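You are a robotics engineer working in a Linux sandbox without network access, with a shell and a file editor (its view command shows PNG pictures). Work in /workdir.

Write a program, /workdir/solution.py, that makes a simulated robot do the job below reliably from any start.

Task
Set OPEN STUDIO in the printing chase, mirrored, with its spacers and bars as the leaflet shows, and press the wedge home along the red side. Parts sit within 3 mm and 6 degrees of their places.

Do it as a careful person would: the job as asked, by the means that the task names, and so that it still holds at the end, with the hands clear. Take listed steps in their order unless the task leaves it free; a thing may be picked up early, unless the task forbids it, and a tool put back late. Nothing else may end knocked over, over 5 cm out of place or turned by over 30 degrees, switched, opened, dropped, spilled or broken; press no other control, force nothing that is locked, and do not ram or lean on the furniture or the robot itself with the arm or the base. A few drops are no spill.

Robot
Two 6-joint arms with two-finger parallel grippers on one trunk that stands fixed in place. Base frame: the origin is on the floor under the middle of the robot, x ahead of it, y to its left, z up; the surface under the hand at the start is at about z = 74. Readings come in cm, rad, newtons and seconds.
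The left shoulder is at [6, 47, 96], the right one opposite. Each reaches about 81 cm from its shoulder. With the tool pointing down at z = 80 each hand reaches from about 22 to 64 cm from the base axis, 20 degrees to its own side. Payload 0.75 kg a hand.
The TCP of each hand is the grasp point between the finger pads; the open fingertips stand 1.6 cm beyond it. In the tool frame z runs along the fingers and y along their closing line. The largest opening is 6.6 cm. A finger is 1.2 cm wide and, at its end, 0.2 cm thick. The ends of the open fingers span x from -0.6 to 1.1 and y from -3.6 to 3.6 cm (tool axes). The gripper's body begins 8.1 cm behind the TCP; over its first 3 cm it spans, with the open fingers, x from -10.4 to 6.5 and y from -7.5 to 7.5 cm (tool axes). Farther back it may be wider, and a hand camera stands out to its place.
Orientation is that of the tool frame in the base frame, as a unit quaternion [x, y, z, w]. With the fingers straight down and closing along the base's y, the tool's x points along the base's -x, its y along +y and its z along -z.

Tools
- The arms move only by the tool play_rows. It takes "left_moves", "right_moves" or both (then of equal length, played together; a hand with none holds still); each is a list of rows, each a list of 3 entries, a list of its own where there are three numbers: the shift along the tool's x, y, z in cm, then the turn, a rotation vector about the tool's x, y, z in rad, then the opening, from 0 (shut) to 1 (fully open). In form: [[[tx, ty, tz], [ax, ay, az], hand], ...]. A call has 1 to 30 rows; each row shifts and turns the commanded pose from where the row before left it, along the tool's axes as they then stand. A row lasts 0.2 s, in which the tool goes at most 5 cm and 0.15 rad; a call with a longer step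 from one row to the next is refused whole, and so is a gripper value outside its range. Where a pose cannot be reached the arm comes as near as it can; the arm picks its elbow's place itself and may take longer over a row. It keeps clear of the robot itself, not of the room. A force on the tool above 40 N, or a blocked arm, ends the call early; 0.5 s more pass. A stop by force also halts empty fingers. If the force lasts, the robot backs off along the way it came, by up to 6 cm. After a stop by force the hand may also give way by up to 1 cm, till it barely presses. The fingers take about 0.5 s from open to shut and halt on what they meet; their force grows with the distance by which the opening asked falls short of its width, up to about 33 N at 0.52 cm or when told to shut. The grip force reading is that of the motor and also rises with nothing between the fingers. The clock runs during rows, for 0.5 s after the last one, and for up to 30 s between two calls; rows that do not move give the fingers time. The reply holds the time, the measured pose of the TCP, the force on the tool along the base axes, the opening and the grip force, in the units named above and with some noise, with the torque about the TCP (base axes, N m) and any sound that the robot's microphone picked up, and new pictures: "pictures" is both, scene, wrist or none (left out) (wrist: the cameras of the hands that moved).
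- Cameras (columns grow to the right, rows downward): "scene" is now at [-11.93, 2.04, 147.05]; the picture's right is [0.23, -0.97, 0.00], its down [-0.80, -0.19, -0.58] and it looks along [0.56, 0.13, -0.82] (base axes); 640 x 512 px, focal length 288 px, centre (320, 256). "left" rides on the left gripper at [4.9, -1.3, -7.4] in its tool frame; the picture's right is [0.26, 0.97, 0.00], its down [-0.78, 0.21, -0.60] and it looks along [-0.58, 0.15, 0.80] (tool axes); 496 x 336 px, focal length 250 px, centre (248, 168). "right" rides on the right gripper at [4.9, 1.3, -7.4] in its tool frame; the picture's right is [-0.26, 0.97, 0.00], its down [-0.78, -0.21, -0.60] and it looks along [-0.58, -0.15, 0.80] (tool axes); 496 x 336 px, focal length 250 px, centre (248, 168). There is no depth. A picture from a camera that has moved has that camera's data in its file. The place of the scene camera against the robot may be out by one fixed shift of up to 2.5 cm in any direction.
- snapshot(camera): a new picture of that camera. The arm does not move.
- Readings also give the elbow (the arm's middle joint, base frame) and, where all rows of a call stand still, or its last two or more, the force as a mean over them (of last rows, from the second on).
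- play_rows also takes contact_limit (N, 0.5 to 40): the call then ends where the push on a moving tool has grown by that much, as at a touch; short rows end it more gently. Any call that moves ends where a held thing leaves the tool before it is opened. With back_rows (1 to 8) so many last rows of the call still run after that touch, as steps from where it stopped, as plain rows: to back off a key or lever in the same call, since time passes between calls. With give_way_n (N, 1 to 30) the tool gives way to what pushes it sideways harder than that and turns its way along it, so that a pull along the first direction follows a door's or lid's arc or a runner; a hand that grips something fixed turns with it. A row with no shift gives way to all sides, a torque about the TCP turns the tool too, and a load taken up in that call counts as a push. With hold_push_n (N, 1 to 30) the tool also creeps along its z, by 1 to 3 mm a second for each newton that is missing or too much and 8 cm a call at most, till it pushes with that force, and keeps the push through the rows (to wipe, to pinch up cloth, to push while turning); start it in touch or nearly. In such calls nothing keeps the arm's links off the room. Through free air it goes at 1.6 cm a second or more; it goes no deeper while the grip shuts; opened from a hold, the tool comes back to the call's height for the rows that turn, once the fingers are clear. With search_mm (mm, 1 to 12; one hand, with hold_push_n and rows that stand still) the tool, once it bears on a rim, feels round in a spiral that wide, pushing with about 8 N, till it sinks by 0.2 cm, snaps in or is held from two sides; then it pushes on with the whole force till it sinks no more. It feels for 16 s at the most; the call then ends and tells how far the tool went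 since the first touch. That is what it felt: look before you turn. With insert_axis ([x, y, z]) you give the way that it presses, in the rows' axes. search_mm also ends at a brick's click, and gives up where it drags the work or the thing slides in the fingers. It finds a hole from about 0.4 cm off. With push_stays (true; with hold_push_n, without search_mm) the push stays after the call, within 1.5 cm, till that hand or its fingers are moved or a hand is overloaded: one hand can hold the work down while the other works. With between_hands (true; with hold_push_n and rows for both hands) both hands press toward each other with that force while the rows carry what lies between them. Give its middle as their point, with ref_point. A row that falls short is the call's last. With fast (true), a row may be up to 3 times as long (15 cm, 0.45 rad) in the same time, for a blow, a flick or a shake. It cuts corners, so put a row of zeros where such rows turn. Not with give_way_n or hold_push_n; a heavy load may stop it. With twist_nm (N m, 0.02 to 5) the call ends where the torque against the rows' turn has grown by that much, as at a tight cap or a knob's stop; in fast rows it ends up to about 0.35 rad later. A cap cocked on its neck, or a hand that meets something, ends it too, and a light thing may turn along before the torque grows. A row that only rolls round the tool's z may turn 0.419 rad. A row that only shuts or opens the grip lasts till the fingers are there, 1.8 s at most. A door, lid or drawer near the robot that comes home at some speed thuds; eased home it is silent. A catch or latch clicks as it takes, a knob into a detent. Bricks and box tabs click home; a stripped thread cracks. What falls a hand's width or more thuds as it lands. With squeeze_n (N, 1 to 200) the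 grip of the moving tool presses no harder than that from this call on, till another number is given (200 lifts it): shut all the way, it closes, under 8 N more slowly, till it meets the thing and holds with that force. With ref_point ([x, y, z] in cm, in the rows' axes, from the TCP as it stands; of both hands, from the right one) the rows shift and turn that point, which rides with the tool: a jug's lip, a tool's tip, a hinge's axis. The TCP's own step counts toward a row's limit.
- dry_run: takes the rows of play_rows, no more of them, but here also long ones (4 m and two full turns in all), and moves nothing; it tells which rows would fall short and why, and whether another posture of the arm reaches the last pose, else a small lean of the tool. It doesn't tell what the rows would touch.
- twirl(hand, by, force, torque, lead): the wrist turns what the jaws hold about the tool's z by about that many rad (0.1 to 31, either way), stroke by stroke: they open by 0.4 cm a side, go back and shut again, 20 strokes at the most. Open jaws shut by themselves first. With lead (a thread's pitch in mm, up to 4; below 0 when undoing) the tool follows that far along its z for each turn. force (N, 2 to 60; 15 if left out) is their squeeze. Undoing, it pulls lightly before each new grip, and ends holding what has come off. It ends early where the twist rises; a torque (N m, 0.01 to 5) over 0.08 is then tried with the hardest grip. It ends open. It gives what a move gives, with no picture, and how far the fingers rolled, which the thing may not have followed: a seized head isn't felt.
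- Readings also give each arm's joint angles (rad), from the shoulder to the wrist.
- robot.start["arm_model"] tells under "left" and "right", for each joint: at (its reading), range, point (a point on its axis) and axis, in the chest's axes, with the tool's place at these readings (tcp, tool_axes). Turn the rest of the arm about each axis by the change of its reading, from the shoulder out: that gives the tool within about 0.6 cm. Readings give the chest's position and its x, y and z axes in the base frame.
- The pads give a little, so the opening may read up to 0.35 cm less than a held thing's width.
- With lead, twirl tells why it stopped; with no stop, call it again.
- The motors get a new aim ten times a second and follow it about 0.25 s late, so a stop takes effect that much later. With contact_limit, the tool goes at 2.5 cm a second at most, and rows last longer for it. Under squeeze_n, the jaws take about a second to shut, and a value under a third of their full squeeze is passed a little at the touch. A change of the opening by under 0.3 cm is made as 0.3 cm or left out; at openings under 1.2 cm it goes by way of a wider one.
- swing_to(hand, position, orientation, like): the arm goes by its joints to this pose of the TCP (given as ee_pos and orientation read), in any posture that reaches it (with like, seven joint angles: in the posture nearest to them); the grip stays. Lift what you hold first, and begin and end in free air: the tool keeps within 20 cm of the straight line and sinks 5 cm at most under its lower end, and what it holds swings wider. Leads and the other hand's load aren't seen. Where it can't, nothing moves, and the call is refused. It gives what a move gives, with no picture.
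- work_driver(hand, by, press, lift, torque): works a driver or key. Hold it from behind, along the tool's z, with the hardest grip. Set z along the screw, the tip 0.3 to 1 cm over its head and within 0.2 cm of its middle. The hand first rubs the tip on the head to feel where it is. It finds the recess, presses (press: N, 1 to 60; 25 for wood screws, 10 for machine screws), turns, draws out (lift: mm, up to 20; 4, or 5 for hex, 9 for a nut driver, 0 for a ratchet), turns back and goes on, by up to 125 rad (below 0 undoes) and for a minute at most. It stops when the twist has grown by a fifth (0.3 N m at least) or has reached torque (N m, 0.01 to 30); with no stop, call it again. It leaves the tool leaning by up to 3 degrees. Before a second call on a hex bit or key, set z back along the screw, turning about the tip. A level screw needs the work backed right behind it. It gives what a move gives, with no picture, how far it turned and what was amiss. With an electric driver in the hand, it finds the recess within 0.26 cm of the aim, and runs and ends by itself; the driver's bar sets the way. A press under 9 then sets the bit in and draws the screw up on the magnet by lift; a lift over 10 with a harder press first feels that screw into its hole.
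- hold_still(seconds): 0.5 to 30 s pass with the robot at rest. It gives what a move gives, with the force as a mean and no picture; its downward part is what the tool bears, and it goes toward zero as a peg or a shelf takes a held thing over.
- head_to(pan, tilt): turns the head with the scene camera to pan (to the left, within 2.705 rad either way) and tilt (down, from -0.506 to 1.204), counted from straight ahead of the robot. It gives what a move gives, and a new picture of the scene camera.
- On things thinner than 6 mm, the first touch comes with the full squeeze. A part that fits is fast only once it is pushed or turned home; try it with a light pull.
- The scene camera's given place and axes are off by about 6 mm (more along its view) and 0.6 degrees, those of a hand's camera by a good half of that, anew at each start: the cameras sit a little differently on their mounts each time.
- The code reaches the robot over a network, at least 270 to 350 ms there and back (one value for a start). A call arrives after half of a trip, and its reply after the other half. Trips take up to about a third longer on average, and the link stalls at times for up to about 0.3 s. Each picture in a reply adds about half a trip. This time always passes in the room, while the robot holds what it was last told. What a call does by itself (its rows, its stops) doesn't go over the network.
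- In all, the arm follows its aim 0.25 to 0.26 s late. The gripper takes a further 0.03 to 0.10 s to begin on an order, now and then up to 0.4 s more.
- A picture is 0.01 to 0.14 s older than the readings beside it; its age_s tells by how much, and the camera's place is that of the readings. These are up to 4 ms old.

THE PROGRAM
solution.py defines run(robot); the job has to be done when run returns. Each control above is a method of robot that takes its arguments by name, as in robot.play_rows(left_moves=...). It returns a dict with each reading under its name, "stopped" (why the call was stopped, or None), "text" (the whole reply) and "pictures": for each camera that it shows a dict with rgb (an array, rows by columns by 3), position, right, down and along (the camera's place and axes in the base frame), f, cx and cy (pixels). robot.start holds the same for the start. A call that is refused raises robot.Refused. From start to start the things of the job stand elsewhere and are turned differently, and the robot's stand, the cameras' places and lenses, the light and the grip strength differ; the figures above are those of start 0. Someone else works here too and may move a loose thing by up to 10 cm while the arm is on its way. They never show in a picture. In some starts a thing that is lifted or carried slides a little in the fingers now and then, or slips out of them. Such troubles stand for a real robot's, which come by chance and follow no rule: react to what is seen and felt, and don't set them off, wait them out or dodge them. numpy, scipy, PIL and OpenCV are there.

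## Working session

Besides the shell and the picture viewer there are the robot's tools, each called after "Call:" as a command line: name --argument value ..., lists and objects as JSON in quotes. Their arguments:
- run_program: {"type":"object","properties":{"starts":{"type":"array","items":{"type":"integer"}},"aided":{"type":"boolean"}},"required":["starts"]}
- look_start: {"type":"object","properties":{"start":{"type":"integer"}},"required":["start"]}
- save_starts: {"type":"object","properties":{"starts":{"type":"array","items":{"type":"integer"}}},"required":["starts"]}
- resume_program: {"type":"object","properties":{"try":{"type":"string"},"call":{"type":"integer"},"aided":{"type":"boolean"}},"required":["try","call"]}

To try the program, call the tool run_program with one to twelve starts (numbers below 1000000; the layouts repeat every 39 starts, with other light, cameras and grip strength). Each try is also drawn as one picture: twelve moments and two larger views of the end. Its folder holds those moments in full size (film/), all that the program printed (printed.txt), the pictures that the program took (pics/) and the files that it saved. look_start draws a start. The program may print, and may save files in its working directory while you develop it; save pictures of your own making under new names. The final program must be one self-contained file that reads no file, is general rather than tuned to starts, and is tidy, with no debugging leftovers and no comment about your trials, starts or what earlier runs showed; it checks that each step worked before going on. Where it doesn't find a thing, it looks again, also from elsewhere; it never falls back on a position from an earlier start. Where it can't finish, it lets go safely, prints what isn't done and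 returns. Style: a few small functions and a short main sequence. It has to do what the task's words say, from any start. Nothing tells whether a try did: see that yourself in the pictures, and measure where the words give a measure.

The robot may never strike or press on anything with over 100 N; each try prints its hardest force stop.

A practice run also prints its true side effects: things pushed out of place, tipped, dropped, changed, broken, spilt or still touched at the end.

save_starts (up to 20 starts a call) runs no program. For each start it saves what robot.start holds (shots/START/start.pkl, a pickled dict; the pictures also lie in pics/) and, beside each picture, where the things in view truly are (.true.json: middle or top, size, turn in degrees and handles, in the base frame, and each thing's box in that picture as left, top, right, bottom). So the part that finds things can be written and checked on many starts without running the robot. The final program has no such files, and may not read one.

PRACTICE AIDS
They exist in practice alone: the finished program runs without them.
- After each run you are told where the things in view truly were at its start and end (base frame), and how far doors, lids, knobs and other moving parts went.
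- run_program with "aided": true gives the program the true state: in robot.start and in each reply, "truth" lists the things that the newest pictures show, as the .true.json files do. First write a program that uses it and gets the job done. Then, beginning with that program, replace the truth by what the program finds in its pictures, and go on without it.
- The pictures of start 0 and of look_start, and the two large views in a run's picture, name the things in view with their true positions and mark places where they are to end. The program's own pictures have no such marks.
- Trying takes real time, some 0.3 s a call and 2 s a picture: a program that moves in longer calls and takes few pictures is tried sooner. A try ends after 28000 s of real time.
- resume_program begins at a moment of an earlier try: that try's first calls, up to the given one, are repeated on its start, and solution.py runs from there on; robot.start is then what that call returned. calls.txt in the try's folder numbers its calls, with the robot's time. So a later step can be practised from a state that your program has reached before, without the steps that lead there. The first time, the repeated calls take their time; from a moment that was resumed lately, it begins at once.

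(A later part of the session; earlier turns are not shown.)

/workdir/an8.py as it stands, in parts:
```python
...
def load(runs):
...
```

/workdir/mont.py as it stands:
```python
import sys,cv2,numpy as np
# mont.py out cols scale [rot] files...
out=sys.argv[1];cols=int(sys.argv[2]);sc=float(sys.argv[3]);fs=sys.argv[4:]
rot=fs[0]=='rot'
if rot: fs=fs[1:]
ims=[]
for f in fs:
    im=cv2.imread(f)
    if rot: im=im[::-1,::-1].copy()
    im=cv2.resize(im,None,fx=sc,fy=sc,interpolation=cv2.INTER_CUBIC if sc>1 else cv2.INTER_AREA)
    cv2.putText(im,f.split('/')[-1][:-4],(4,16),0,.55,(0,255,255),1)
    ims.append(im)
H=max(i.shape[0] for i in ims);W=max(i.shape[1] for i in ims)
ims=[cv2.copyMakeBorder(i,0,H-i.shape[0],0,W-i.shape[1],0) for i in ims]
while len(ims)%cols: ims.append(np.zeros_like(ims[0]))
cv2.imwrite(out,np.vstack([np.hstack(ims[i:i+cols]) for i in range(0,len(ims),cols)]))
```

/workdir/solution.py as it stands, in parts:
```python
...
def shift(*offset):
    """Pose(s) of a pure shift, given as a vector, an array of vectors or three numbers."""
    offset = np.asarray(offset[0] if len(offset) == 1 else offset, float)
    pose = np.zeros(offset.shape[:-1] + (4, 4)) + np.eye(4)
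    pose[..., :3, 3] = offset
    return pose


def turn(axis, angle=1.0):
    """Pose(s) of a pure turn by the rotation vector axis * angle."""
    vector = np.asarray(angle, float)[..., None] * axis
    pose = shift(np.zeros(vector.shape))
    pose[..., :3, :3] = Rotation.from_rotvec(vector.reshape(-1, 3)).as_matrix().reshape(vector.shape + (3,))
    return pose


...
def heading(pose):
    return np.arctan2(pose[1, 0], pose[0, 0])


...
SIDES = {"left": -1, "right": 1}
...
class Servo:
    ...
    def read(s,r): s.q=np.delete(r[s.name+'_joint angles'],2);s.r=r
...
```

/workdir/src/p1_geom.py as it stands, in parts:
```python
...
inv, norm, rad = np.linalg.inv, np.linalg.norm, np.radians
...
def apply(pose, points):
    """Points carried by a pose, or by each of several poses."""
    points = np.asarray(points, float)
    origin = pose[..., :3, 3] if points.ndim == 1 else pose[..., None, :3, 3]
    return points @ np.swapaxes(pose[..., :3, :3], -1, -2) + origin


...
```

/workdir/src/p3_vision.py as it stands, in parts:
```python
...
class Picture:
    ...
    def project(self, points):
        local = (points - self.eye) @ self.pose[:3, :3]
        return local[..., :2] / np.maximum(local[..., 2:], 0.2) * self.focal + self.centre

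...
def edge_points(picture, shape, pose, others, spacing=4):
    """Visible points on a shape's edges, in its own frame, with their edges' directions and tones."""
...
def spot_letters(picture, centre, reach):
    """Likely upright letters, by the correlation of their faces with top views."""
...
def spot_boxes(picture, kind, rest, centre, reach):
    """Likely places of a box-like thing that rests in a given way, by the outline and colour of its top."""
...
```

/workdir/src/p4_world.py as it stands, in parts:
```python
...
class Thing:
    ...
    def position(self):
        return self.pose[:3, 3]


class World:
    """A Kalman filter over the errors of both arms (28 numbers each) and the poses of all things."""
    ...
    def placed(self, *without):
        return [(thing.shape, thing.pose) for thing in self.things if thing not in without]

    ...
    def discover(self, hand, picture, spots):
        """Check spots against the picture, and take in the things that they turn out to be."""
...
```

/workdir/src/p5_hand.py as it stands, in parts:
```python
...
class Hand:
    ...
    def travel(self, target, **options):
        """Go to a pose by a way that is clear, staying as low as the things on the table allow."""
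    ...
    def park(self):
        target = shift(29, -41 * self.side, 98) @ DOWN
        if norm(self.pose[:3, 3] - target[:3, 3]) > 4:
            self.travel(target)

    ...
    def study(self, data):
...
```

```bash
cd /workdir; ls shots/0 shots/0/pics runs runs/011*; python3 -c "
import json
d=json.load(open('shots/1/pics/000_scene.true.json'))
print(type(d)); 
for t in (d if isinstance(d,list) else d.get('things',d)): print(t)
" | cut -c1-330; cat src/../e6.py | head -40; cat tab.py
```

```text
runs:
003_start8
004_start0
005_start0
006_start0
006_start24
006_start5
007_start0
008_start0
008_start24
008_start5
009_start0
009_start5
010_start0
010_start5
011_start0
011_start5

runs/011_start0:
calls.txt
ctl.pkl
dry.pkl
film
film.png
pics
printed.txt
solution.py

runs/011_start5:
calls.txt
ctl.pkl
dry.pkl
film
film.png
pics
printed.txt
solution.py

shots/0:
pics
start.pkl

shots/0/pics:
000_left.json
000_left.png
000_left.true.json
000_right.json
000_right.png
000_right.true.json
000_scene.json
000_scene.png
000_scene.true.json
<class 'dict'>
{'name': 'printing chase', 'centre': [52.2, 14.0, 74.8], 'size': [16.3, 14.3, 1.6], 'yaw': -90.0, 'tilt': 0, 'foot_top_z': [74.0, 75.6], 'box': [284, 232, 341, 273]}
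{'name': 'metal spacer', 'centre': [46.2, -1.7, 75.6], 'size': [1.8, 3.4, 1.7], 'yaw': 0.0, 'tilt': 0, 'foot_top_z': [74.8, 76.5], 'box': [355, 266, 367, 275]}
{'name': 'letter o block', 'centre': [55.9, 37.0, 76.0], 'size': [2.7, 3.4, 2.3], 'yaw': -90.0, 'tilt': 0, 'foot_top_z': [74.8, 77.1], 'box': [244, 227, 256, 239]}
{'name': 'letter p block', 'centre': [50.6, 25.5, 76.0], 'size': [2.4, 3.4, 2.3], 'yaw': 92.0, 'tilt': 0, 'foot_top_z': [74.8, 77.1], 'box': [273, 242, 283, 255]}
{'name': 'letter e block', 'centre': [66.7, 41.9, 75.2], 'size': [2.1, 3.4, 2.3], 'yaw': 27.0, 'tilt': 0, 'foot_top_z': [74.0, 76.3], 'box': [242, 208, 253, 217]}
{'name': 'letter n block', 'centre': [43.7, 51.7, 75.2], 'size': [2.8, 3.4, 2.3], 'yaw': -68.0, 'tilt': 0, 'foot_top_z': [74.0, 76.3], 'box': [189, 249, 201, 263]}
{'name': 'metal spacer', 'centre': [41.0, -13.1, 74.8], 'size': [1.8, 3.4, 1.7], 'yaw': -35.0, 'tilt': 0, 'foot_top_z': [74.0, 75.7], 'box': [391, 284, 405, 297]}
{'name': 'spacing bar', 'centre': [58.4, -5.7, 75.6], 'size': [13.6, 1.7, 1.7], 'yaw': -90.0, 'tilt': 0, 'foot_top_z': [74.8, 76.5], 'box': [355, 237, 392, 248]}
{'name': 'letter s block', 'centre': [33.1, 30.4, 75.2], 'size': [2.2, 3.4, 2.3], 'yaw': -123.0, 'tilt': 0, 'foot_top_z': [74.0, 76.3], 'box': [239, 285, 254, 300]}
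{'name': 'letter t block', 'centre': [55.9, 26.8, 76.0], 'size': [2.3, 3.4, 2.3], 'yaw': -90.0, 'tilt': 0, 'foot_top_z': [74.8, 77.1], 'box': [274, 230, 283, 243]}
{'name': 'letter u block', 'centre': [42.7, 29.6, 75.2], 'size': [2.5, 3.4, 2.3], 'yaw': -23.0, 'tilt': 0, 'foot_top_z': [74.0, 76.3], 'box': [252, 260, 267, 274]}
{'name': 'letter d block', 'centre': [55.9, 45.4, 76.0], 'size': [2.6, 3.4, 2.3], 'yaw': -90.0, 'tilt': 0, 'foot_top_z': [74.8, 77.1], 'box': [221, 224, 233, 236]}
{'name': 'letter i block', 'centre': [55.9, 33.6, 76.0], 'size': [1.3, 3.4, 2.3], 'yaw': -90.0, 'tilt': 0, 'foot_top_z': [74.8, 77.1], 'box': [256, 228, 263, 240]}
{'name': 'letter o block', 'centre': [48.5, 30.5, 76.0], 'size': [2.7, 3.4, 2.3], 'yaw': -90.0, 'tilt': 0, 'foot_top_z': [74.8, 77.1], 'box': [256, 245, 268, 258]}
{'name': 'spacing bar', 'centre': [54.3, -5.7, 75.6], 'size': [13.6, 1.7, 1.7], 'yaw': -90.0, 'tilt': 0, 'foot_top_z': [74.8, 76.5], 'box': [354, 246, 397, 258]}
{'name': 'locking wedge', 'centre': [45.0, -7.3, 75.5], 'size': [13.6, 1.4, 2.7], 'yaw': -179.0, 'tilt': 90, 'foot_top_z': [74.8, 76.2], 'box': [373, 257, 384, 296]}
import pickle
class Servo:
    def __init__(s,robot,name):
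        s.robot,s.name,s.side=robot,name,SIDES[name];s.read(robot.start);s.cmd=s.q.copy();s.grip=1.
        c=rad([0,-.5,.4,0,0,0]);w=rad([.27,.85,.35,.2,.28,.4]);s.lag=np.array([c-w,c+w]);s.log=[]
    def read(s,r): s.q=np.delete(r[s.name+'_joint angles'],2);s.r=r
    def drive(s,path,**kw):
        path=np.array(path);d=np.diff(np.vstack([s.q,path]),axis=0);sg=np.sign(d)*(abs(d)>1e-6)
        ff=s.lag.mean(0)+sg*(s.lag[1]-s.lag[0])/2
        cmds=np.vstack([s.cmd,s.q+ff[0],path+ff]);P=forward(s.side,cmds);rows=[]
        for a,b in zip(P,P[1:]):
            t=twist_between(np.eye(4),inv(a)@b);rows.append([t[:3].tolist(),t[3:].tolist(),s.grip])
        q0=s.q;r=s.robot.play_rows(**{s.name+'_moves':rows},**kw);s.cmd=cmds[-1];s.read(r)
        if r['stopped'] or any('reach' in k for k in r): print('!!',r['text'][:200])
        miss=(path[-1]-s.q)*abs(sg[-1])
        s.lag+=miss*(.45+.15*sg[-1]*np.array([[-1],[1]]))
        s.log.append((q0,path[-1],s.cmd,s.q,s.lag.copy()))
    def go(s,T):
        q=inverse(s.side,T);t=twist_between(forward(s.side,s.q),T)
        n=int(np.ceil(max(norm(t[:3])/2.5,abs(q-s.q).sum()/.1,1)))
        s.drive(s.q+(q-s.q)*np.arange(1,n+1)[:,None]/n)
    def err(s,T): return twist_between(forward(s.side,s.q),T)
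    def trim(s,T,sub=True):
        W=np.array([1,1,1,5,5,5]);J=jacobian(s.side,s.q)*W[:,None];e=s.err(T)*W;best=None
        for m in (grid(*[(0,1)]*6)[1:] if sub else [np.ones(6)]):
            dq=np.linalg.lstsq(J*m,e,rcond=None)[0]*m;c=norm(J@dq-e)**2+(norm(J*m)*.002)**2
            if best is None or c<best[0]: best=(c,dq)
        s.drive([s.q+best[1]])
def run(robot):
    rng=np.random.default_rng(1);out=[];A={n:Servo(robot,n) for n in SIDES}
    park=lambda a:a.go(shift(28,-25*a.side,100)@DOWN)
    for a in A.values(): park(a)
    for n,a in A.items():
        a.go(shift(32,-15*a.side,92)@turn(Z,-.8*a.side)@DOWN)
        for k in range(8):
            T=shift(rng.uniform(33,39),-a.side*rng.uniform(-2,10),86)@turn(X,a.side*rad(12))@turn(Z,-a.side*np.pi/2)@DOWN
            for tag,d in (('go',(0,0,0)),('down',(0,0,-2.)),('side',(0,-.5,0)),('far',(.5,0,0))):
                T=shift(d)@T;a.go(T);E=[a.err(T)]
                for i in range(3): a.trim(T,k%2==0);E.append(a.err(T))
                out.append((n,tag,k%2==0,np.array(E)))
import json,sys,pickle
for s in range(39):
    T={}
    for c in ['scene','left','right']:
        for t in json.load(open(f'shots/{s}/pics/000_{c}.true.json'))['things']:
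            T[(t['name'],tuple(t['centre']))]=t
    d=pickle.load(open(f'shots/{s}/start.pkl','rb'))
    print('==',s,len(T),d['left_ee_pos'],d['right_ee_pos'],d['head pan, tilt'],d['chest position'], d['pictures']['scene']['f'],d['pictures']['left']['f'])
    out=[]
    for k,t in sorted(T.items()):
        n=t['name'].replace('letter ','').replace(' block','').replace('printing ','').replace('metal ','').replace('spacing ','').replace('locking ','')
        out.append(f"{n}({t['centre'][0]:.0f},{t['centre'][1]:.0f},{t['centre'][2]:.1f} y{t['yaw']:.0f}"+(f" T{t['tilt']}" if t['tilt'] else '')+")")
    print(' '.join(out))
```

View /workdir/start0/pics/000_scene.png

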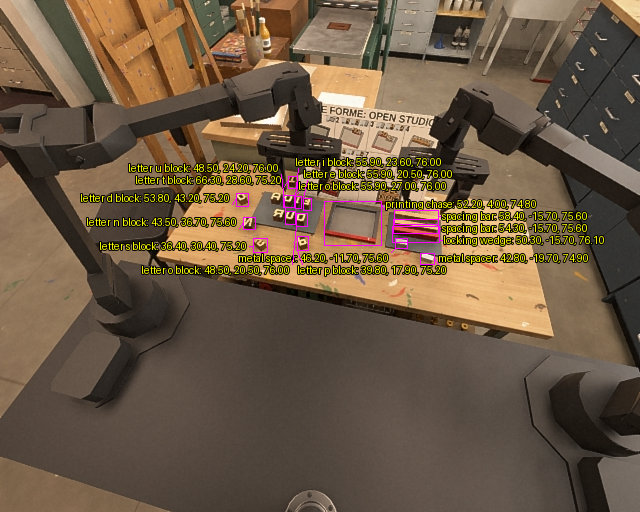

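```bash
cd /workdir; cat > build.py <<'EOF'
"""python3 build.py final | python3 build.py dev [experiment.py]  -> solution.py"""
import sys,glob,re
def source(): return ''.join(open(f).read() for f in sorted(glob.glob('/workdir/src/p*.py')))
if __name__=='__main__':
    s=source()
    if sys.argv[1]=='final':
        s=''.join(l for l in s.splitlines(True) if not re.match(r'\s*note\(',l))
    else:
        s+='\n\n'+(open(sys.argv[2]).read() if len(sys.argv)>2 else '')+'\n\n'+open('/workdir/src/dev.py').read()
    compile(s,'solution.py','exec');open('/workdir/solution.py','w').write(s);print(len(s.splitlines()),'lines')
EOF
cat > src/dev.py <<'EOF'
# ---- development harness
import pickle, time, traceback
np.set_printoptions(precision=2,suppress=True,linewidth=200)
LOG=[];DEV={'call':0,'truth':[],'world':None}
def fmt(a):
    if isinstance(a,Thing): return f'{a.kind}#{a.slot}'
    if isinstance(a,Hand): return a.name
    if isinstance(a,Match): return f'[s{a.score:.2f} n{a.count} {fmt(a.pose)}]'
    if isinstance(a,np.ndarray) and a.shape==(4,4): return f'({a[0,3]:.2f},{a[1,3]:.2f},{a[2,3]:.2f} y{np.degrees(heading(a)):.1f} t{np.degrees(np.arccos(np.clip(a[2,2],-1,1))):.1f})'
    if isinstance(a,(float,np.floating)): return f'{a:.2f}'
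    return str(a)
def note(*a):
    LOG.append(f"{DEV['call']:4d} "+' '.join(fmt(x) for x in a))
    if isinstance(a[0],str) and a[0].startswith('!'): print(LOG[-1])
def kind_of(t):
    n=t['name']
    if n.startswith('letter'): return n.split()[1].upper()
    if n=='furniture board': return 'bar board' if t['size'][0]<20 else 'letter board'
    return {'printing chase':'chase','metal spacer':'spacer','spacing bar':'bar','locking wedge':'wedge','forme leaflet':'leaflet'}.get(n,n)
class Recorder:
    def __init__(s,robot): s.robot,s.start,s.Refused,s.calls=robot,robot.start,robot.Refused,[];s.keep('start',{},robot.start)
    def keep(s,name,kw,r):
        c={k:v for k,v in r.items() if k!='pictures'};c['pictures']={n:{k:v for k,v in p.items() if k!='rgb'} for n,p in (r.get('pictures') or {}).items()}
        s.calls.append((name,kw,c));DEV['call']=len(s.calls)-1
        if r.get('pictures') and r.get('truth'): DEV['truth']=r['truth']
    def __getattr__(s,name):
        def f(**kw):
            r=getattr(s.robot,name)(**kw);s.keep(name,kw,r);return r
        return f
_run=run
def run(robot):
    rec=Recorder(robot);t=time.time()
    try: _run(rec)
    except Exception: print(traceback.format_exc()[-1200:])
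    finally:
        print(f'calls {len(rec.calls)} pics {sum(bool(c[2]["pictures"]) for c in rec.calls)} real {time.time()-t:.0f}s cpu {time.process_time():.0f}s clock {rec.calls[-1][2]["clock"]:.0f}')
        open('log.txt','w').write('\n'.join(LOG)+'\n');pickle.dump(rec.calls,open('rec.pkl','wb'))
EOF
cat > src/p6_survey.py <<'EOF'


# ---------------------------------------------------------------- finding the things

def look(hand, point, distance, bearing=(-0.3, 0, 1)):
    """Picture of a point from about this distance and direction; None if the hand cannot get there."""
    pose = hand.aim(np.array(point, float), distance, np.array(bearing, float))
    if pose is None:
        return None
    hand.travel(pose)
    return hand.see()


def run(robot):
    pass
EOF
cat > e7.py <<'EOF'
def run(robot):
    world=World();hands=[Hand(robot,world,n) for n in SIDES];L,R=hands
    for h in hands: h.study(robot.start['pictures'][h.name])
    T={kind_of(t):t for t in robot.start['truth']};cx,cy,_=T['chase']['centre']
    world.add('leaflet',shift(cx+15,cy,TABLE+14.8)@turn(Z,-np.pi/2),[2.5,2.5,.01,.001,.001,.05])
    World.observe=lambda *a:None
    R.park()
    for p,d,b in (((49,8,74),36,(-.45,.1,1)),((49,26,74),34,(-.45,0,1))): note('look',L,p,look(L,p,d,b) is not None)
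    for p,d,b in (((cx,cy,74),24,(-.4,.5,1)),((cx-2,cy+16,75),24,(-.4,0,1)),((cx-2,cy+33,75),24,(-.4,.2,1)),((cx+11,cy+33,75),24,(-.6,.2,1)),((cx-14,cy+33,75),24,(-.1,.1,1)),((cx-14,cy+12,75),24,(-.1,.3,1))): note('look',L,p,look(L,p,d,b) is not None)
    L.park()
    for p,d,b in (((49,0,74),36,(-.45,-.1,1)),((49,-16,74),34,(-.45,0,1))): note('look',R,p,look(R,p,d,b) is not None)
    for p,d,b in (((cx,cy,74),24,(-.4,-.5,1)),((cx,cy-20,75),24,(-.4,0,1)),((cx-13,cy-24,75),24,(-.1,-.1,1)),((cx-13,cy-8,75),24,(-.1,-.3,1))): note('look',R,p,look(R,p,d,b) is not None)
EOF
python3 build.py dev e7.py; python3 - <<'EOF'
import json
for s in (0,1,5):
    print([t['name'] for c in ('scene','left','right') for t in json.load(open(f'/workdir/shots/{s}/pics/000_{c}.true.json'))['things'] if 'board' in t['name'] or 'leaf' in t['name'] or 'chase' in t['name']])
import pickle
d=pickle.load(open('/workdir/runs/006_start0/log.pkl','rb'));print(type(d),len(d))
EOF
```

```text
1093 lines
['printing chase', 'printing chase', 'printing chase']
['printing chase', 'printing chase', 'printing chase']
['printing chase', 'printing chase', 'printing chase']
<class 'list'> 87
```

Call:
run_program --starts '[0,1]' --aided true

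```text
start 0: the program ran to its end; ended at 85 s after 31 calls; force stops 0; side effects: none; picture: runs/012_start0/film.png
truly, at the start (base frame, cm): printing chase middle [52.2, 4.0, 74.8], turned -90.0 degrees; metal spacer middle [46.2, -11.7, 75.6], turned 0.0 degrees; letter o block middle [55.9, 27.0, 76.0], turned -90.0 degrees; letter p block middle [39.8, 17.9, 75.2], turned 123.0 degrees; letter e block middle [55.9, 20.5, 76.0], turned -90.0 degrees; letter n block middle [43.5, 36.7, 75.6], turned 96.0 degrees; metal spacer middle [42.8, -19.7, 74.9], turned 58.0 degrees; spacing bar middle [58.4, -15.7, 75.6], turned -90.0 degrees; letter s block middle [36.4, 30.4, 75.2], turned -32.0 degrees; letter t block middle [66.3, 28.6, 75.2], turned 96.0 degrees; letter u block middle [48.5, 24.2, 76.0], turned -90.0 degrees; letter d block middle [53.8, 43.2, 75.2], turned 140.0 degrees; letter i block middle [55.9, 23.6, 76.0], turned -90.0 degrees; letter o block middle [48.5, 20.5, 76.0], turned -90.0 degrees; spacing bar middle [54.3, -15.7, 75.6], turned -90.0 degrees; locking wedge middle [50.3, -15.7, 76.1], turned -90.0 degrees
truly, at the end (base frame, cm): printing chase middle [52.2, 4.0, 74.8], turned -90.0 degrees; metal spacer middle [46.2, -11.7, 75.6], turned 0.0 degrees; letter o block middle [55.9, 27.0, 76.0], turned -90.0 degrees; letter p block middle [39.8, 17.9, 75.2], turned 123.0 degrees; letter e block middle [55.9, 20.5, 76.0], turned -90.0 degrees; letter n block middle [43.5, 36.7, 75.6], turned 96.0 degrees; metal spacer middle [42.8, -19.7, 74.9], turned 58.0 degrees; spacing bar middle [58.4, -15.7, 75.6], turned -90.0 degrees; letter s block middle [36.4, 30.4, 75.2], turned -32.0 degrees; letter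 t block middle [66.3, 28.6, 75.2], turned 96.0 degrees; letter u block middle [48.5, 24.2, 76.0], turned -90.0 degrees; letter d block middle [53.8, 43.2, 75.2], turned 140.0 degrees; letter i block middle [55.9, 23.6, 76.0], turned -90.0 degrees; letter o block middle [48.5, 20.5, 76.0], turned -90.0 degrees; spacing bar middle [54.3, -15.7, 75.6], turned -90.0 degrees; locking wedge middle [50.3, -15.7, 76.1], turned -90.0 degrees
calls 32 pics 15 real 56s cpu 1s clock 85

start 1: the program ran to its end; ended at 93 s after 32 calls; force stops 0; side effects: none; picture: runs/012_start1/film.png
truly, at the start (base frame, cm): printing chase middle [52.2, 14.0, 74.8], turned -90.0 degrees; metal spacer middle [46.2, -1.7, 75.6], turned 0.0 degrees; letter o block middle [55.9, 37.0, 76.0], turned -90.0 degrees; letter p block middle [50.6, 25.5, 76.0], turned 92.0 degrees; letter e block middle [66.7, 41.9, 75.2], turned 27.0 degrees; letter n block middle [43.7, 51.7, 75.2], turned -68.0 degrees; metal spacer middle [41.0, -13.1, 74.8], turned -35.0 degrees; spacing bar middle [58.4, -5.7, 75.6], turned -90.0 degrees; letter s block middle [33.1, 30.4, 75.2], turned -123.0 degrees; letter t block middle [55.9, 26.8, 76.0], turned -90.0 degrees; letter u block middle [42.7, 29.6, 75.2], turned -23.0 degrees; letter d block middle [55.9, 45.4, 76.0], turned -90.0 degrees; letter i block middle [55.9, 33.6, 76.0], turned -90.0 degrees; letter o block middle [48.5, 30.5, 76.0], turned -90.0 degrees; spacing bar middle [54.3, -5.7, 75.6], turned -90.0 degrees; locking wedge middle [45.0, -7.3, 75.5], turned -179.0 degrees
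truly, at the end (base frame, cm): printing chase middle [52.2, 14.0, 74.8], turned -90.0 degrees; metal spacer middle [46.2, -1.7, 75.6], turned 0.0 degrees; letter o block middle [55.9, 37.0, 76.0], turned -90.0 degrees; letter p block middle [50.6, 25.5, 76.0], turned 92.0 degrees; letter e block middle [66.7, 41.9, 75.2], turned 27.0 degrees; letter n block middle [43.7, 51.7, 75.2], turned -68.0 degrees; metal spacer middle [41.0, -13.1, 74.8], turned -35.0 degrees; spacing bar middle [58.4, -5.7, 75.6], turned -90.0 degrees; letter s block middle [33.1, 30.4, 75.2], turned -123.0 degrees; letter t block middle [55.9, 26.8, 76.0], turned -90.0 degrees; letter u block middle [42.7, 29.6, 75.2], turned -23.0 degrees; letter d block middle [55.9, 45.4, 76.0], turned -90.0 degrees; letter i block middle [55.9, 33.6, 76.0], turned -90.0 degrees; letter o block middle [48.5, 30.5, 76.0], turned -90.0 degrees; spacing bar middle [54.3, -5.7, 75.6], turned -90.0 degrees; locking wedge middle [45.0, -7.3, 75.5], turned -179.0 degrees
calls 33 pics 15 real 61s cpu 1s clock 93
```

```bash
cd /workdir; cat runs/012_start0/log.txt | cut -c1-100; ls runs/012_start0/pics | head -50 | tr '\n' ' '; python3 mont.py v/a.png 4 0.8 $(ls runs/012_start0/pics/*_{left,right}.png | sort | tail -n +3)
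```

```text
   3 look left (49, 8, 74) True
   5 look left (49, 26, 74) True
   7 look left (52.2, 4.0, 74) True
   9 look left (50.2, 20.0, 75) True
  11 look left (50.2, 37.0, 75) True
  13 look left (63.2, 37.0, 75) True
  15 look left (38.2, 37.0, 75) True
  17 look left (38.2, 16.0, 75) True
  21 look right (49, 0, 74) True
  23 look right (49, -16, 74) True
  25 look right (52.2, 4.0, 74) True
  27 look right (52.2, -16.0, 75) True
  29 look right (39.2, -20.0, 75) True
  31 look right (39.2, -4.0, 75) True
000_left.json 000_left.png 000_right.json 000_right.png 000_scene.json 000_scene.png 004_left.json 004_left.png 007_left.json 007_left.png 010_left.json 010_left.png 012_left.json 012_left.png 015_left.json 015_left.png 018_left.json 018_left.png 021_left.json 021_left.png 024_left.json 024_left.png 030_right.json 030_right.png 033_right.json 033_right.png 036_right.json 036_right.png 038_right.json 038_right.png 041_right.json 041_right.png 044_right.json 044_right.png 
```

View /workdir/v/a.png

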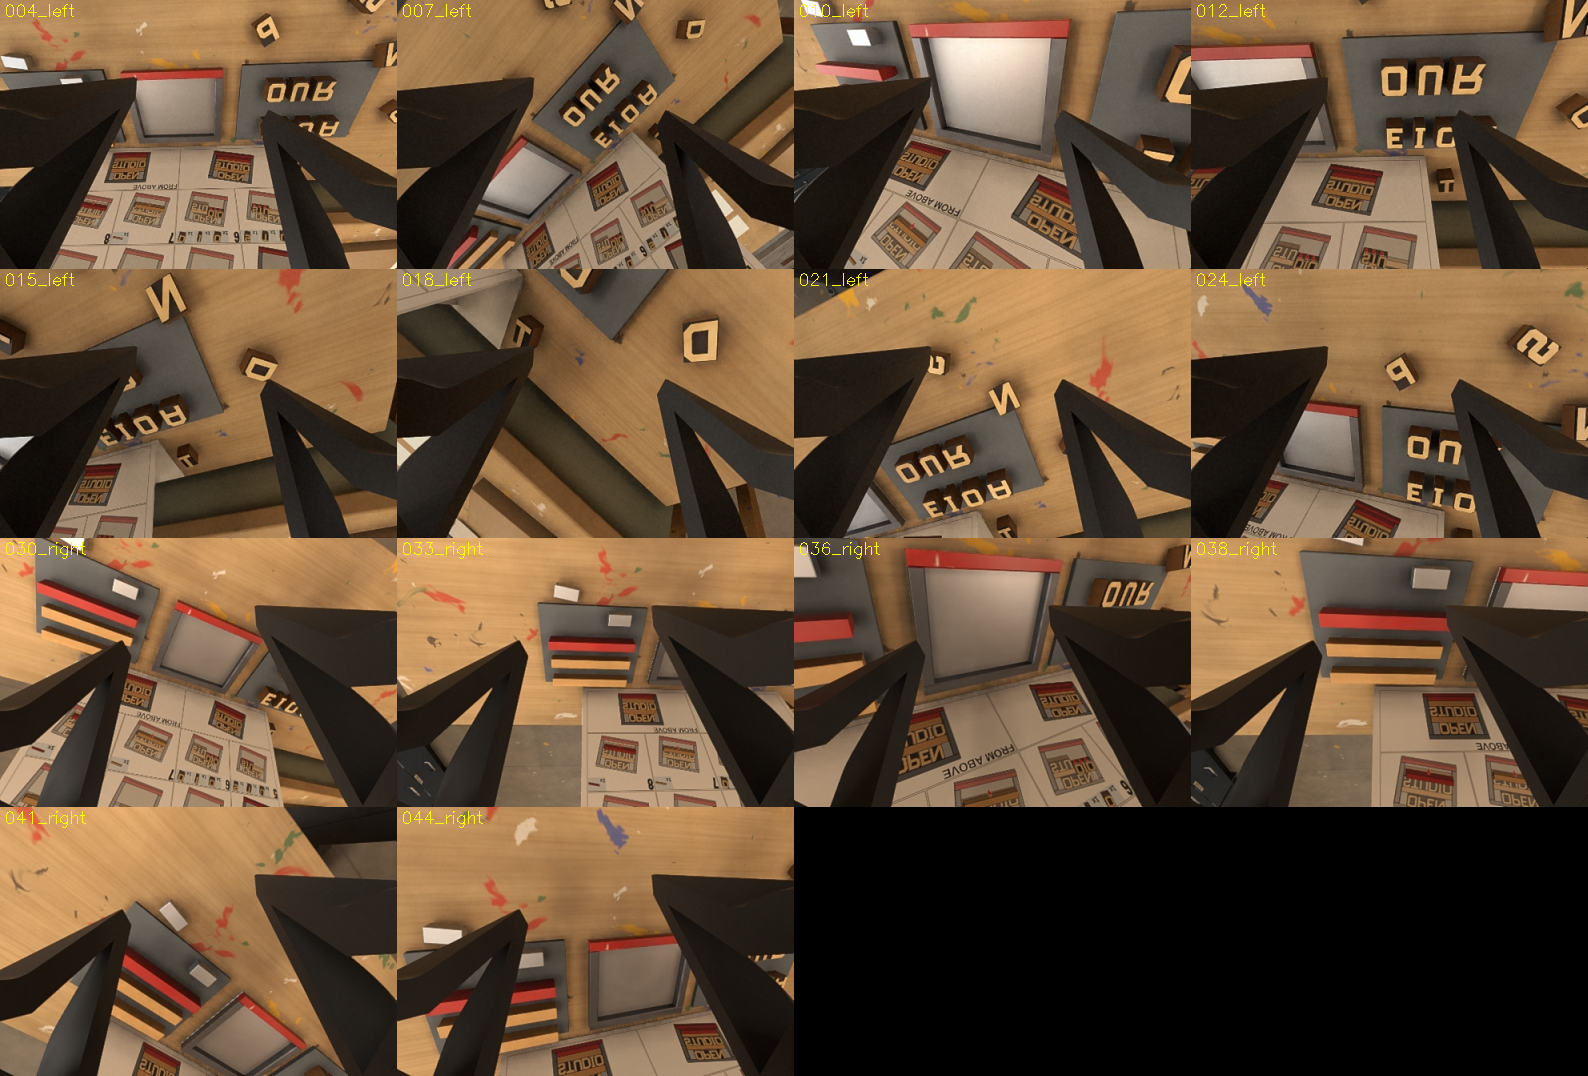

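```bash
cd /workdir; head -12 runs/012_start0/calls.txt | cut -c1-200; cat > off.py <<'EOF'
"""offline helpers: exec the source parts, load recorded runs"""
import sys,glob,pickle,json,time,cv2,numpy as np
sys.path.insert(0,'/workdir');import build
exec(compile(build.source()+open('/workdir/src/dev.py').read(),'sol','exec'))
def load(run):
    run=run if run.startswith('/') else '/workdir/runs/'+run
    calls=pickle.load(open(run+'/rec.pkl','rb'));files={n:sorted(glob.glob(f'{run}/pics/*_{n}.png'),key=lambda f:int(f.split('/')[-1].split('_')[0])) for n in ('left','right','scene')}
    for name,kw,r in calls:
        for n,p in r['pictures'].items():
            p['file']=files[n].pop(0)
    return calls
class Lazy(dict):
    def __missing__(s,k):
        if k=='rgb': return cv2.imread(s['file'])[...,::-1].copy()
        raise KeyError(k)
def reply(c):
    r=dict(c[2]);r['pictures']={n:Lazy(p) for n,p in r['pictures'].items()};return r
class Fake:
    def __init__(s,calls): s.start=reply(calls[0])
def draw(picture,placed,scale=2,colour=(0,255,0),base=None):
    im=base if base is not None else cv2.resize(np.uint8(np.clip(picture.image,0,255))[...,::-1],None,fx=scale,fy=scale,interpolation=cv2.INTER_CUBIC).copy()
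    for k,(sh,pose) in enumerate(placed):
        pts,_,_=edge_points(picture,sh,pose,placed[:k]+placed[k+1:],3)
        for p in picture.project(apply(pose,pts)): cv2.circle(im,tuple(int(v) for v in (p+.5)*scale),1,colour,-1)
    return im
def tile(ims,cols,path):
    ims=list(ims)+[ims[0]*0]*(-len(ims)%cols);cv2.imwrite(path,np.vstack([np.hstack(ims[i:i+cols]) for i in range(0,len(ims),cols)]))
def all_truth(calls):
    T={}
    for c in calls:
        for t in c[2].get('truth') or []: T[(t['name'],tuple(t['centre']))]=t
    return list(T.values())
def compare(world,truth,verbose=True):
    """rigid-align estimates with truth and report"""
    pairs=[];bad=[]
    for th in world.things:
        c=[t for t in truth if kind_of(t)==th.kind]
        if not c: continue
        t=min(c,key=lambda t:norm(np.array(t['centre'])-th.position));pairs.append((th,t))
    A=np.array([th.position for th,t in pairs if th.kind!='leaflet']);B=np.array([t['centre'] for th,t in pairs if th.kind!='leaflet'])
    w=np.ones(len(A))
    for _ in range(4):
        a,b=np.average(A,0,w),np.average(B,0,w);H=((A-a)[:,:2]*w[:,None]).T@(B-b)[:,:2];ang=np.arctan2(H[0,1]-H[1,0],H[0,0]+H[1,1])
        M=shift(b[0],b[1],0)@turn(Z,ang)@shift(-a[0],-a[1],0);w=1/(1+(norm(apply(M,A)-B,axis=1)/.3)**2)
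    out=[]
    for th,t in pairs:
        P=M@th.pose;e=P[:3,3]-t['centre'];per=180 if len(th.shape.alike)>1 else 360
        dy=(np.degrees(heading(P))-t['yaw']+per/2)%per-per/2;tilt=np.degrees(np.arccos(np.clip(P[2,2],-1,1)));tilt=min(tilt,180-tilt) if th.kind in('spacer','bar') else tilt
        dt=tilt-t['tilt'];dt=(dt+45)%90-45 if th.kind=='bar' else dt
        out.append((th,e,dy,dt))
    missing=[kind_of(t) for t in truth if not any(t is u for _,u in pairs)]
    return M,out,missing
EOF
cat > an20.py <<'EOF'
from off import *
calls=load(sys.argv[1]);world=World();robot=Fake(calls);hands={n:Hand(robot,world,n) for n in SIDES}
for n,h in hands.items(): h.study(robot.start['pictures'][n]);print(n,h.wood,np.exp(h.wood)-20,h.mounts)
ims=[]
for c in calls[1:]:
    if not c[2]['pictures']: continue
    r=reply(c);n=list(r['pictures'])[0];h=hands[n];h.read(r);p=h.study(r['pictures'][n])
    if len(ims)<int(sys.argv[2]) or len(ims)>=int(sys.argv[2])+0: 
        im=np.uint8(np.clip(p.image,0,255))[...,::-1]
        C=p.colours;m=np.dstack([C['grey']*255,C['wood']*(1-C['dark'])*160+C['dark']*0,C['red']*255+C['dark']*C['wood']*90])*(.4+.6*p.clear[...,None])
        ims.append(np.hstack([im,np.uint8(np.clip(m,0,255))]))
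tile([cv2.resize(ims[k],None,fx=.8,fy=.8) for k in (0,3,7,8,10,11)],2,'v/a.png')
EOF
python3 an20.py 012_start0 0
```

```text
1 6.3 s play_rows
2 9.2 s play_rows
3 10.2 s play_rows
4 14.9 s play_rows
5 15.9 s play_rows
6 20.9 s play_rows
7 21.9 s play_rows
8 25.1 s play_rows
9 26.1 s play_rows
10 30.4 s play_rows
11 31.5 s play_rows
12 35.6 s play_rows
left [5.26 5.02 4.65] [171.94 131.21  84.82] [array([ 0.03, -0.18,  0.01, -0.  ,  0.  ,  0.  ])]
right [5.33 5.1  4.73] [186.18 143.48  93.56] [array([-0.38,  0.33, -0.13, -0.  , -0.  ,  0.  ])]
```

View /workdir/v/a.png

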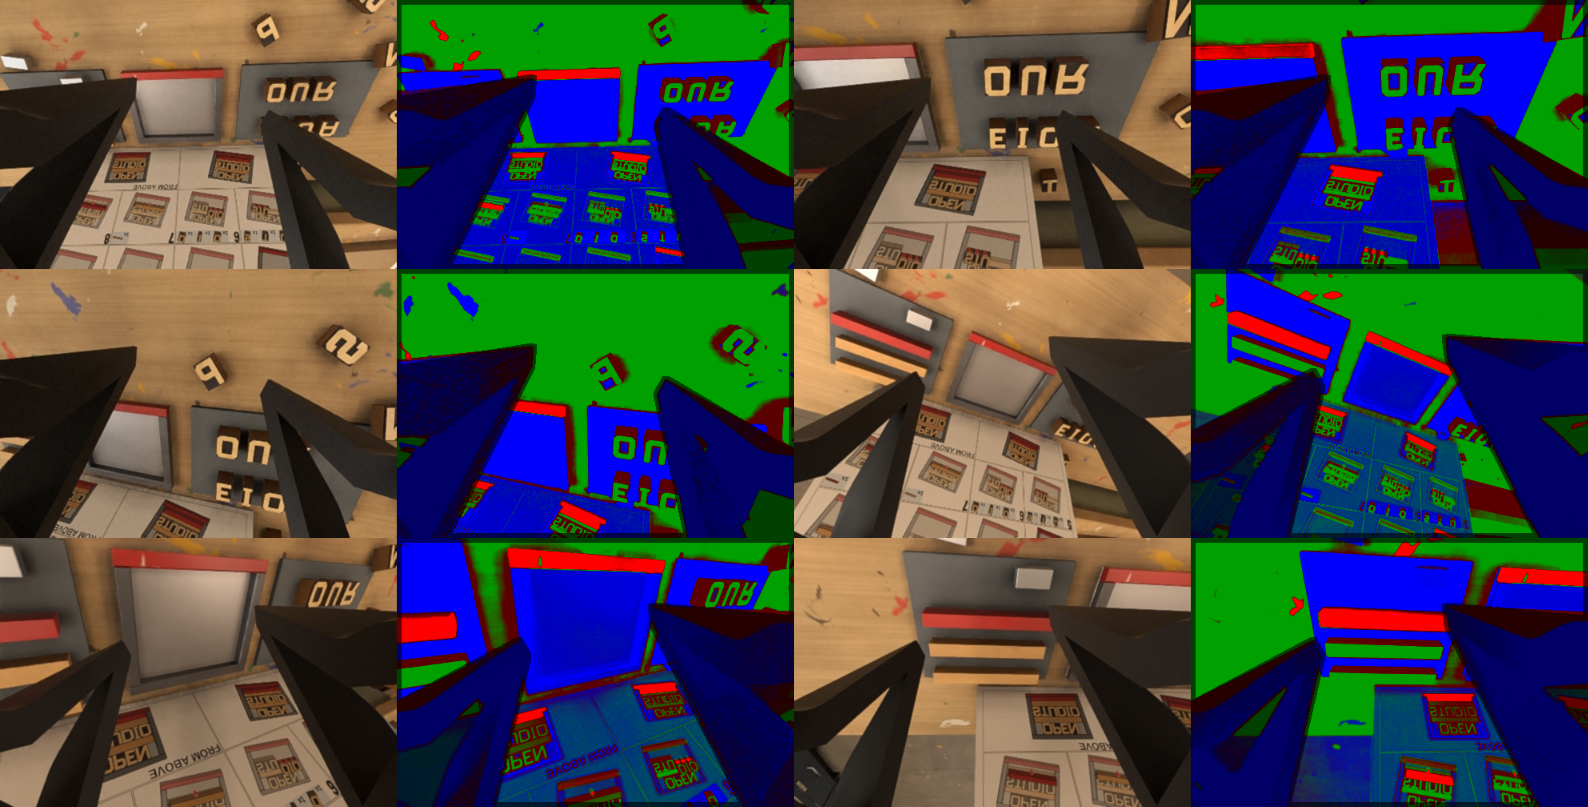

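```bash
cd /workdir; wc -l runs/012_start0/calls.txt; cat > an21.py <<'EOF'
from off import *
calls=load(sys.argv[1]);world=World();robot=Fake(calls);hands={n:Hand(robot,world,n) for n in SIDES}
for n,h in hands.items(): h.study(robot.start['pictures'][n])
ims=[];truth=all_truth(calls)
for k,c in enumerate(calls):
    if not c[2]['pictures'] or k==0: continue
    DEV['call']=k;t0=time.time()
    r=reply(c);n=list(r['pictures'])[0];h=hands[n];h.read(r);p=h.study(r['pictures'][n]);t1=time.time()
    ray=p.pose[:3,:3]@(0,-.22,.975);d=(75-p.eye[2])/ray[2];centre=p.eye+ray*d
    for kind in FLAT_KINDS[:3]:
        if not world.all(kind) and d>30: world.discover(h,p,spot_boxes(p,kind,UPRIGHT,centre,26))
    if world.all('chase') and not world.all('leaflet'):
        ch=world.all('chase')[0];world.add('leaflet',shift(*ch.position[:2],TABLE+14.8)@turn(Z,heading(ch.pose))@shift(0,15,0),[2.5,2.5,.01,.001,.001,.05])
    t2=time.time()
    if d<30:
        if n=='left': world.discover(h,p,spot_letters(p,centre,16))
        else:
            for kind,rest in (('wedge',UPRIGHT),('wedge',turn(X,np.pi/2)),('bar',UPRIGHT),('spacer',UPRIGHT)):
                if len(world.all(kind))<STOCK[kind]: world.discover(h,p,spot_boxes(p,kind,rest,centre,18))
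    note('time',t1-t0,t2-t1,time.time()-t2)
    ims.append(draw(p,world.placed(),1))
tile(ims[:12],3,'v/a.png')
open('o1.txt','w').write('\n'.join(LOG))
M,out,missing=compare(world,truth);print(fmt(M),'missing',missing)
for th,e,dy,dt in out: print(fmt(th),e,f'{dy:.1f} {dt:.1f}',th.flat,th.misses)
EOF
python3 an21.py 012_start0; grep -E "time|found" o1.txt | head -70
```

```text
31 runs/012_start0/calls.txt
(-0.05,0.67,0.00 y-0.0 t0.0) missing ['spacer']
chase#0 [ 0.05  0.02 -0.11] 0.1 0.5 True 0
I#2 [ 0.56  0.09 -0.84] 0.5 0.0 True 0
E#3 [ 0.51 -0.02 -0.76] -0.4 0.0 True 0
U#4 [-0.02 -0.04 -0.35] 0.8 3.5 False 0
O#5 [ 0.06  0.78 -0.83] 2.8 0.0 True 0
N#7 [ 0.09 -0.29 -0.82] -1.7 -4.4 False 0
D#8 [-0.04 -0.07 -0.08] 0.3 0.0 True 0
O#9 [ 0.5   0.2  -0.82] -0.6 0.0 True 0
T#10 [-0.07  0.03 -0.08] -0.6 0.0 True 0
P#12 [-0.06  0.07 -0.07] 0.6 0.0 True 0
S#13 [-0.06  0.03 -0.58] 0.2 1.4 False 0
bar#15 [ 0.3  -0.14 -0.07] -0.3 1.6 False 0
spacer#16 [-0.72  2.14  3.18] 83.3 68.2 False 2
wedge#17 [-0.16 -0.13  0.3 ] -0.9 2.1 False 0
bar#18 [ 0.05 -0.08  0.06] 0.1 0.1 True 0
spacer#19 [-0.23  0.21  0.07] -0.0 0.1 True 0
   3 found chase [s0.71 n254 (52.06,4.91,74.70 y-93.2 t0.8)] 0.71
   3 found chase [s0.61 n264 (52.20,5.15,75.28 y-93.6 t1.6)] 0.61
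   3 found chase [s0.68 n249 (52.31,4.21,76.04 y177.4 t8.4)] 0.08
   3 time 0.04 0.29 0.00
   5 time 0.09 0.11 0.00
   7 found I [s0.52 n25 (59.36,11.46,75.38 y-0.6 t4.9)] 0.62
   7 found P [s0.70 n22 (59.71,-4.97,75.61 y-58.6 t14.0)] 0.56
   7 found U [s0.43 n67 (47.33,-0.65,76.71 y-88.3 t13.1)] 0.50
   7 found U [s0.31 n45 (54.41,-1.04,75.86 y-84.0 t7.2)] 0.41
   7 found U [s0.30 n46 (57.03,10.27,75.48 y179.1 t20.8)] 0.40
   7 found P [s0.31 n39 (57.91,-1.33,76.20 y-100.0 t20.3)] 0.29
   7 found P [s0.17 n116 (47.78,17.12,75.26 y-169.7 t10.2)] 0.27
   7 found P [s0.17 n36 (55.39,10.75,75.76 y-143.6 t10.8)] 0.27
   7 found P [s0.13 n42 (56.49,3.34,75.53 y137.6 t14.0)] 0.23
   7 found P [s0.11 n65 (51.89,10.79,76.22 y-133.1 t4.1)] 0.21
   7 found P [s0.34 n42 (47.86,-5.49,76.62 y-30.3 t17.3)] 0.19
   7 found E [s0.46 n54 (58.80,8.50,76.18 y0.8 t34.8)] 0.11
   7 found E [s0.48 n45 (58.94,4.82,76.12 y0.9 t34.1)] 0.10
   7 found O [s0.00 n0 (64.41,13.25,75.55 y170.0 t0.0)] 0.00
   7 found R [s0.38 n43 (59.39,0.31,75.28 y-179.7 t41.8)] -0.02
   7 time 0.04 0.00 0.67
   9 found I [s0.81 n32 (55.99,22.46,75.87 y89.9 t5.0)] 0.91
   9 found E [s0.76 n44 (55.98,19.20,75.85 y-91.4 t1.1)] 0.86
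   9 found U [s0.75 n70 (48.41,22.83,76.02 y-91.2 t6.0)] 0.85
   9 found O [s0.73 n75 (48.38,19.29,75.97 y88.5 t0.5)] 0.83
   9 found R [s0.73 n80 (48.50,26.77,75.81 y-91.0 t1.7)] 0.83
   9 found U [s0.56 n86 (47.65,23.82,78.55 y88.9 t11.9)] 0.66
   9 found T [s0.60 n33 (56.26,24.61,75.39 y-90.9 t11.0)] 0.63
   9 found U [s0.61 n82 (47.72,21.24,77.60 y90.9 t18.4)] 0.60
   9 found T [s0.63 n26 (66.77,27.68,73.92 y4.3 t18.4)] 0.55
   9 found P [s0.36 n13 (64.56,23.55,75.31 y50.5 t4.4)] 0.36
   9 found U [s0.24 n79 (45.65,11.89,75.53 y-82.5 t16.4)] 0.34
   9 found T [s0.31 n42 (49.79,12.91,75.06 y88.6 t19.1)] 0.32
   9 found P [s0.11 n73 (43.68,14.73,75.40 y135.6 t8.8)] 0.21
   9 found P [s0.10 n36 (47.90,1.37,75.36 y130.8 t5.0)] 0.11
   9 found P [s0.28 n33 (61.59,26.12,75.14 y100.1 t15.5)] 0.07
   9 time 0.03 0.00 0.72
  11 found N [s0.85 n97 (43.78,35.90,74.83 y93.0 t13.6)] 0.95
  11 found D [s0.84 n58 (54.31,42.46,74.96 y139.1 t1.1)] 0.94
  11 found O [s0.82 n44 (56.08,26.20,75.80 y89.6 t1.3)] 0.92
  11 found T [s1.00 n23 (66.48,27.66,75.10 y94.4 t1.3)] 0.89
  11 found A [s0.77 n50 (56.12,30.45,75.72 y-90.8 t1.8)] 0.87
  11 found P [s0.41 n26 (65.89,30.44,76.20 y13.4 t21.1)] 0.50
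  11 found P [s0.25 n30 (61.39,29.14,75.33 y116.6 t9.6)] 0.35
  11 found P [s0.29 n49 (50.92,40.17,76.04 y-178.9 t8.8)] 0.30
  11 found P [s0.19 n30 (69.24,32.44,75.54 y133.6 t7.8)] 0.29
  11 found P [s0.19 n28 (68.25,30.17,76.01 y125.1 t11.4)] 0.29
  11 found P [s0.19 n32 (69.23,35.20,75.56 y132.4 t7.5)] 0.29
  11 found P [s0.18 n36 (58.55,37.05,75.20 y-38.6 t3.1)] 0.28
  11 found P [s0.18 n37 (57.24,38.07,74.86 y34.6 t16.5)] 0.28
  11 found P [s0.17 n77 (40.23,22.87,75.61 y16.0 t10.7)] 0.27
  11 found P [s0.17 n52 (54.44,37.80,75.98 y40.4 t7.6)] 0.27
  11 found P [s0.14 n67 (43.64,28.65,75.70 y127.9 t5.9)] 0.24
  11 found P [s0.53 n37 (57.09,25.93,76.77 y-1.6 t25.2)] -0.05
  11 time 0.04 0.00 0.93
  13 found P [s0.26 n36 (70.06,46.59,75.24 y128.2 t2.2)] 0.36
  13 found P [s0.23 n40 (69.68,37.90,75.98 y134.7 t13.7)] 0.33
  13 found P [s0.21 n30 (69.83,48.52,75.57 y126.9 t19.2)] 0.31
  13 found P [s0.20 n38 (69.43,43.79,75.78 y125.7 t5.8)] 0.30
  13 found P [s0.18 n41 (64.94,31.92,75.98 y5.4 t8.6)] 0.28
  13 found P [s0.17 n64 (57.92,38.20,74.99 y28.3 t23.6)] 0.27
  13 found P [s0.16 n56 (59.16,36.95,75.73 y-40.9 t10.0)] 0.26
  13 found P [s0.16 n28 (69.77,32.49,75.48 y130.5 t11.7)] 0.26
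  13 found P [s0.14 n82 (55.66,37.86,76.13 y48.4 t6.4)] 0.24
  13 found P [s0.14 n52 (62.18,29.04,75.44 y110.2 t14.9)] 0.24
  13 found P [s0.11 n36 (69.48,22.62,75.66 y133.2 t6.7)] 0.21
  13 found P [s0.10 n69 (59.42,34.13,75.46 y-51.6 t4.2)] 0.20
  13 found P [s0.12 n42 (68.18,34.27,75.99 y89.1 t6.0)] 0.13
  13 found P [s0.30 n29 (68.08,25.71,76.25 y-138.7 t31.9)] 0.02
  13 found E [s0.29 n32 (70.00,39.78,75.45 y122.0 t36.4)] 0.00
```

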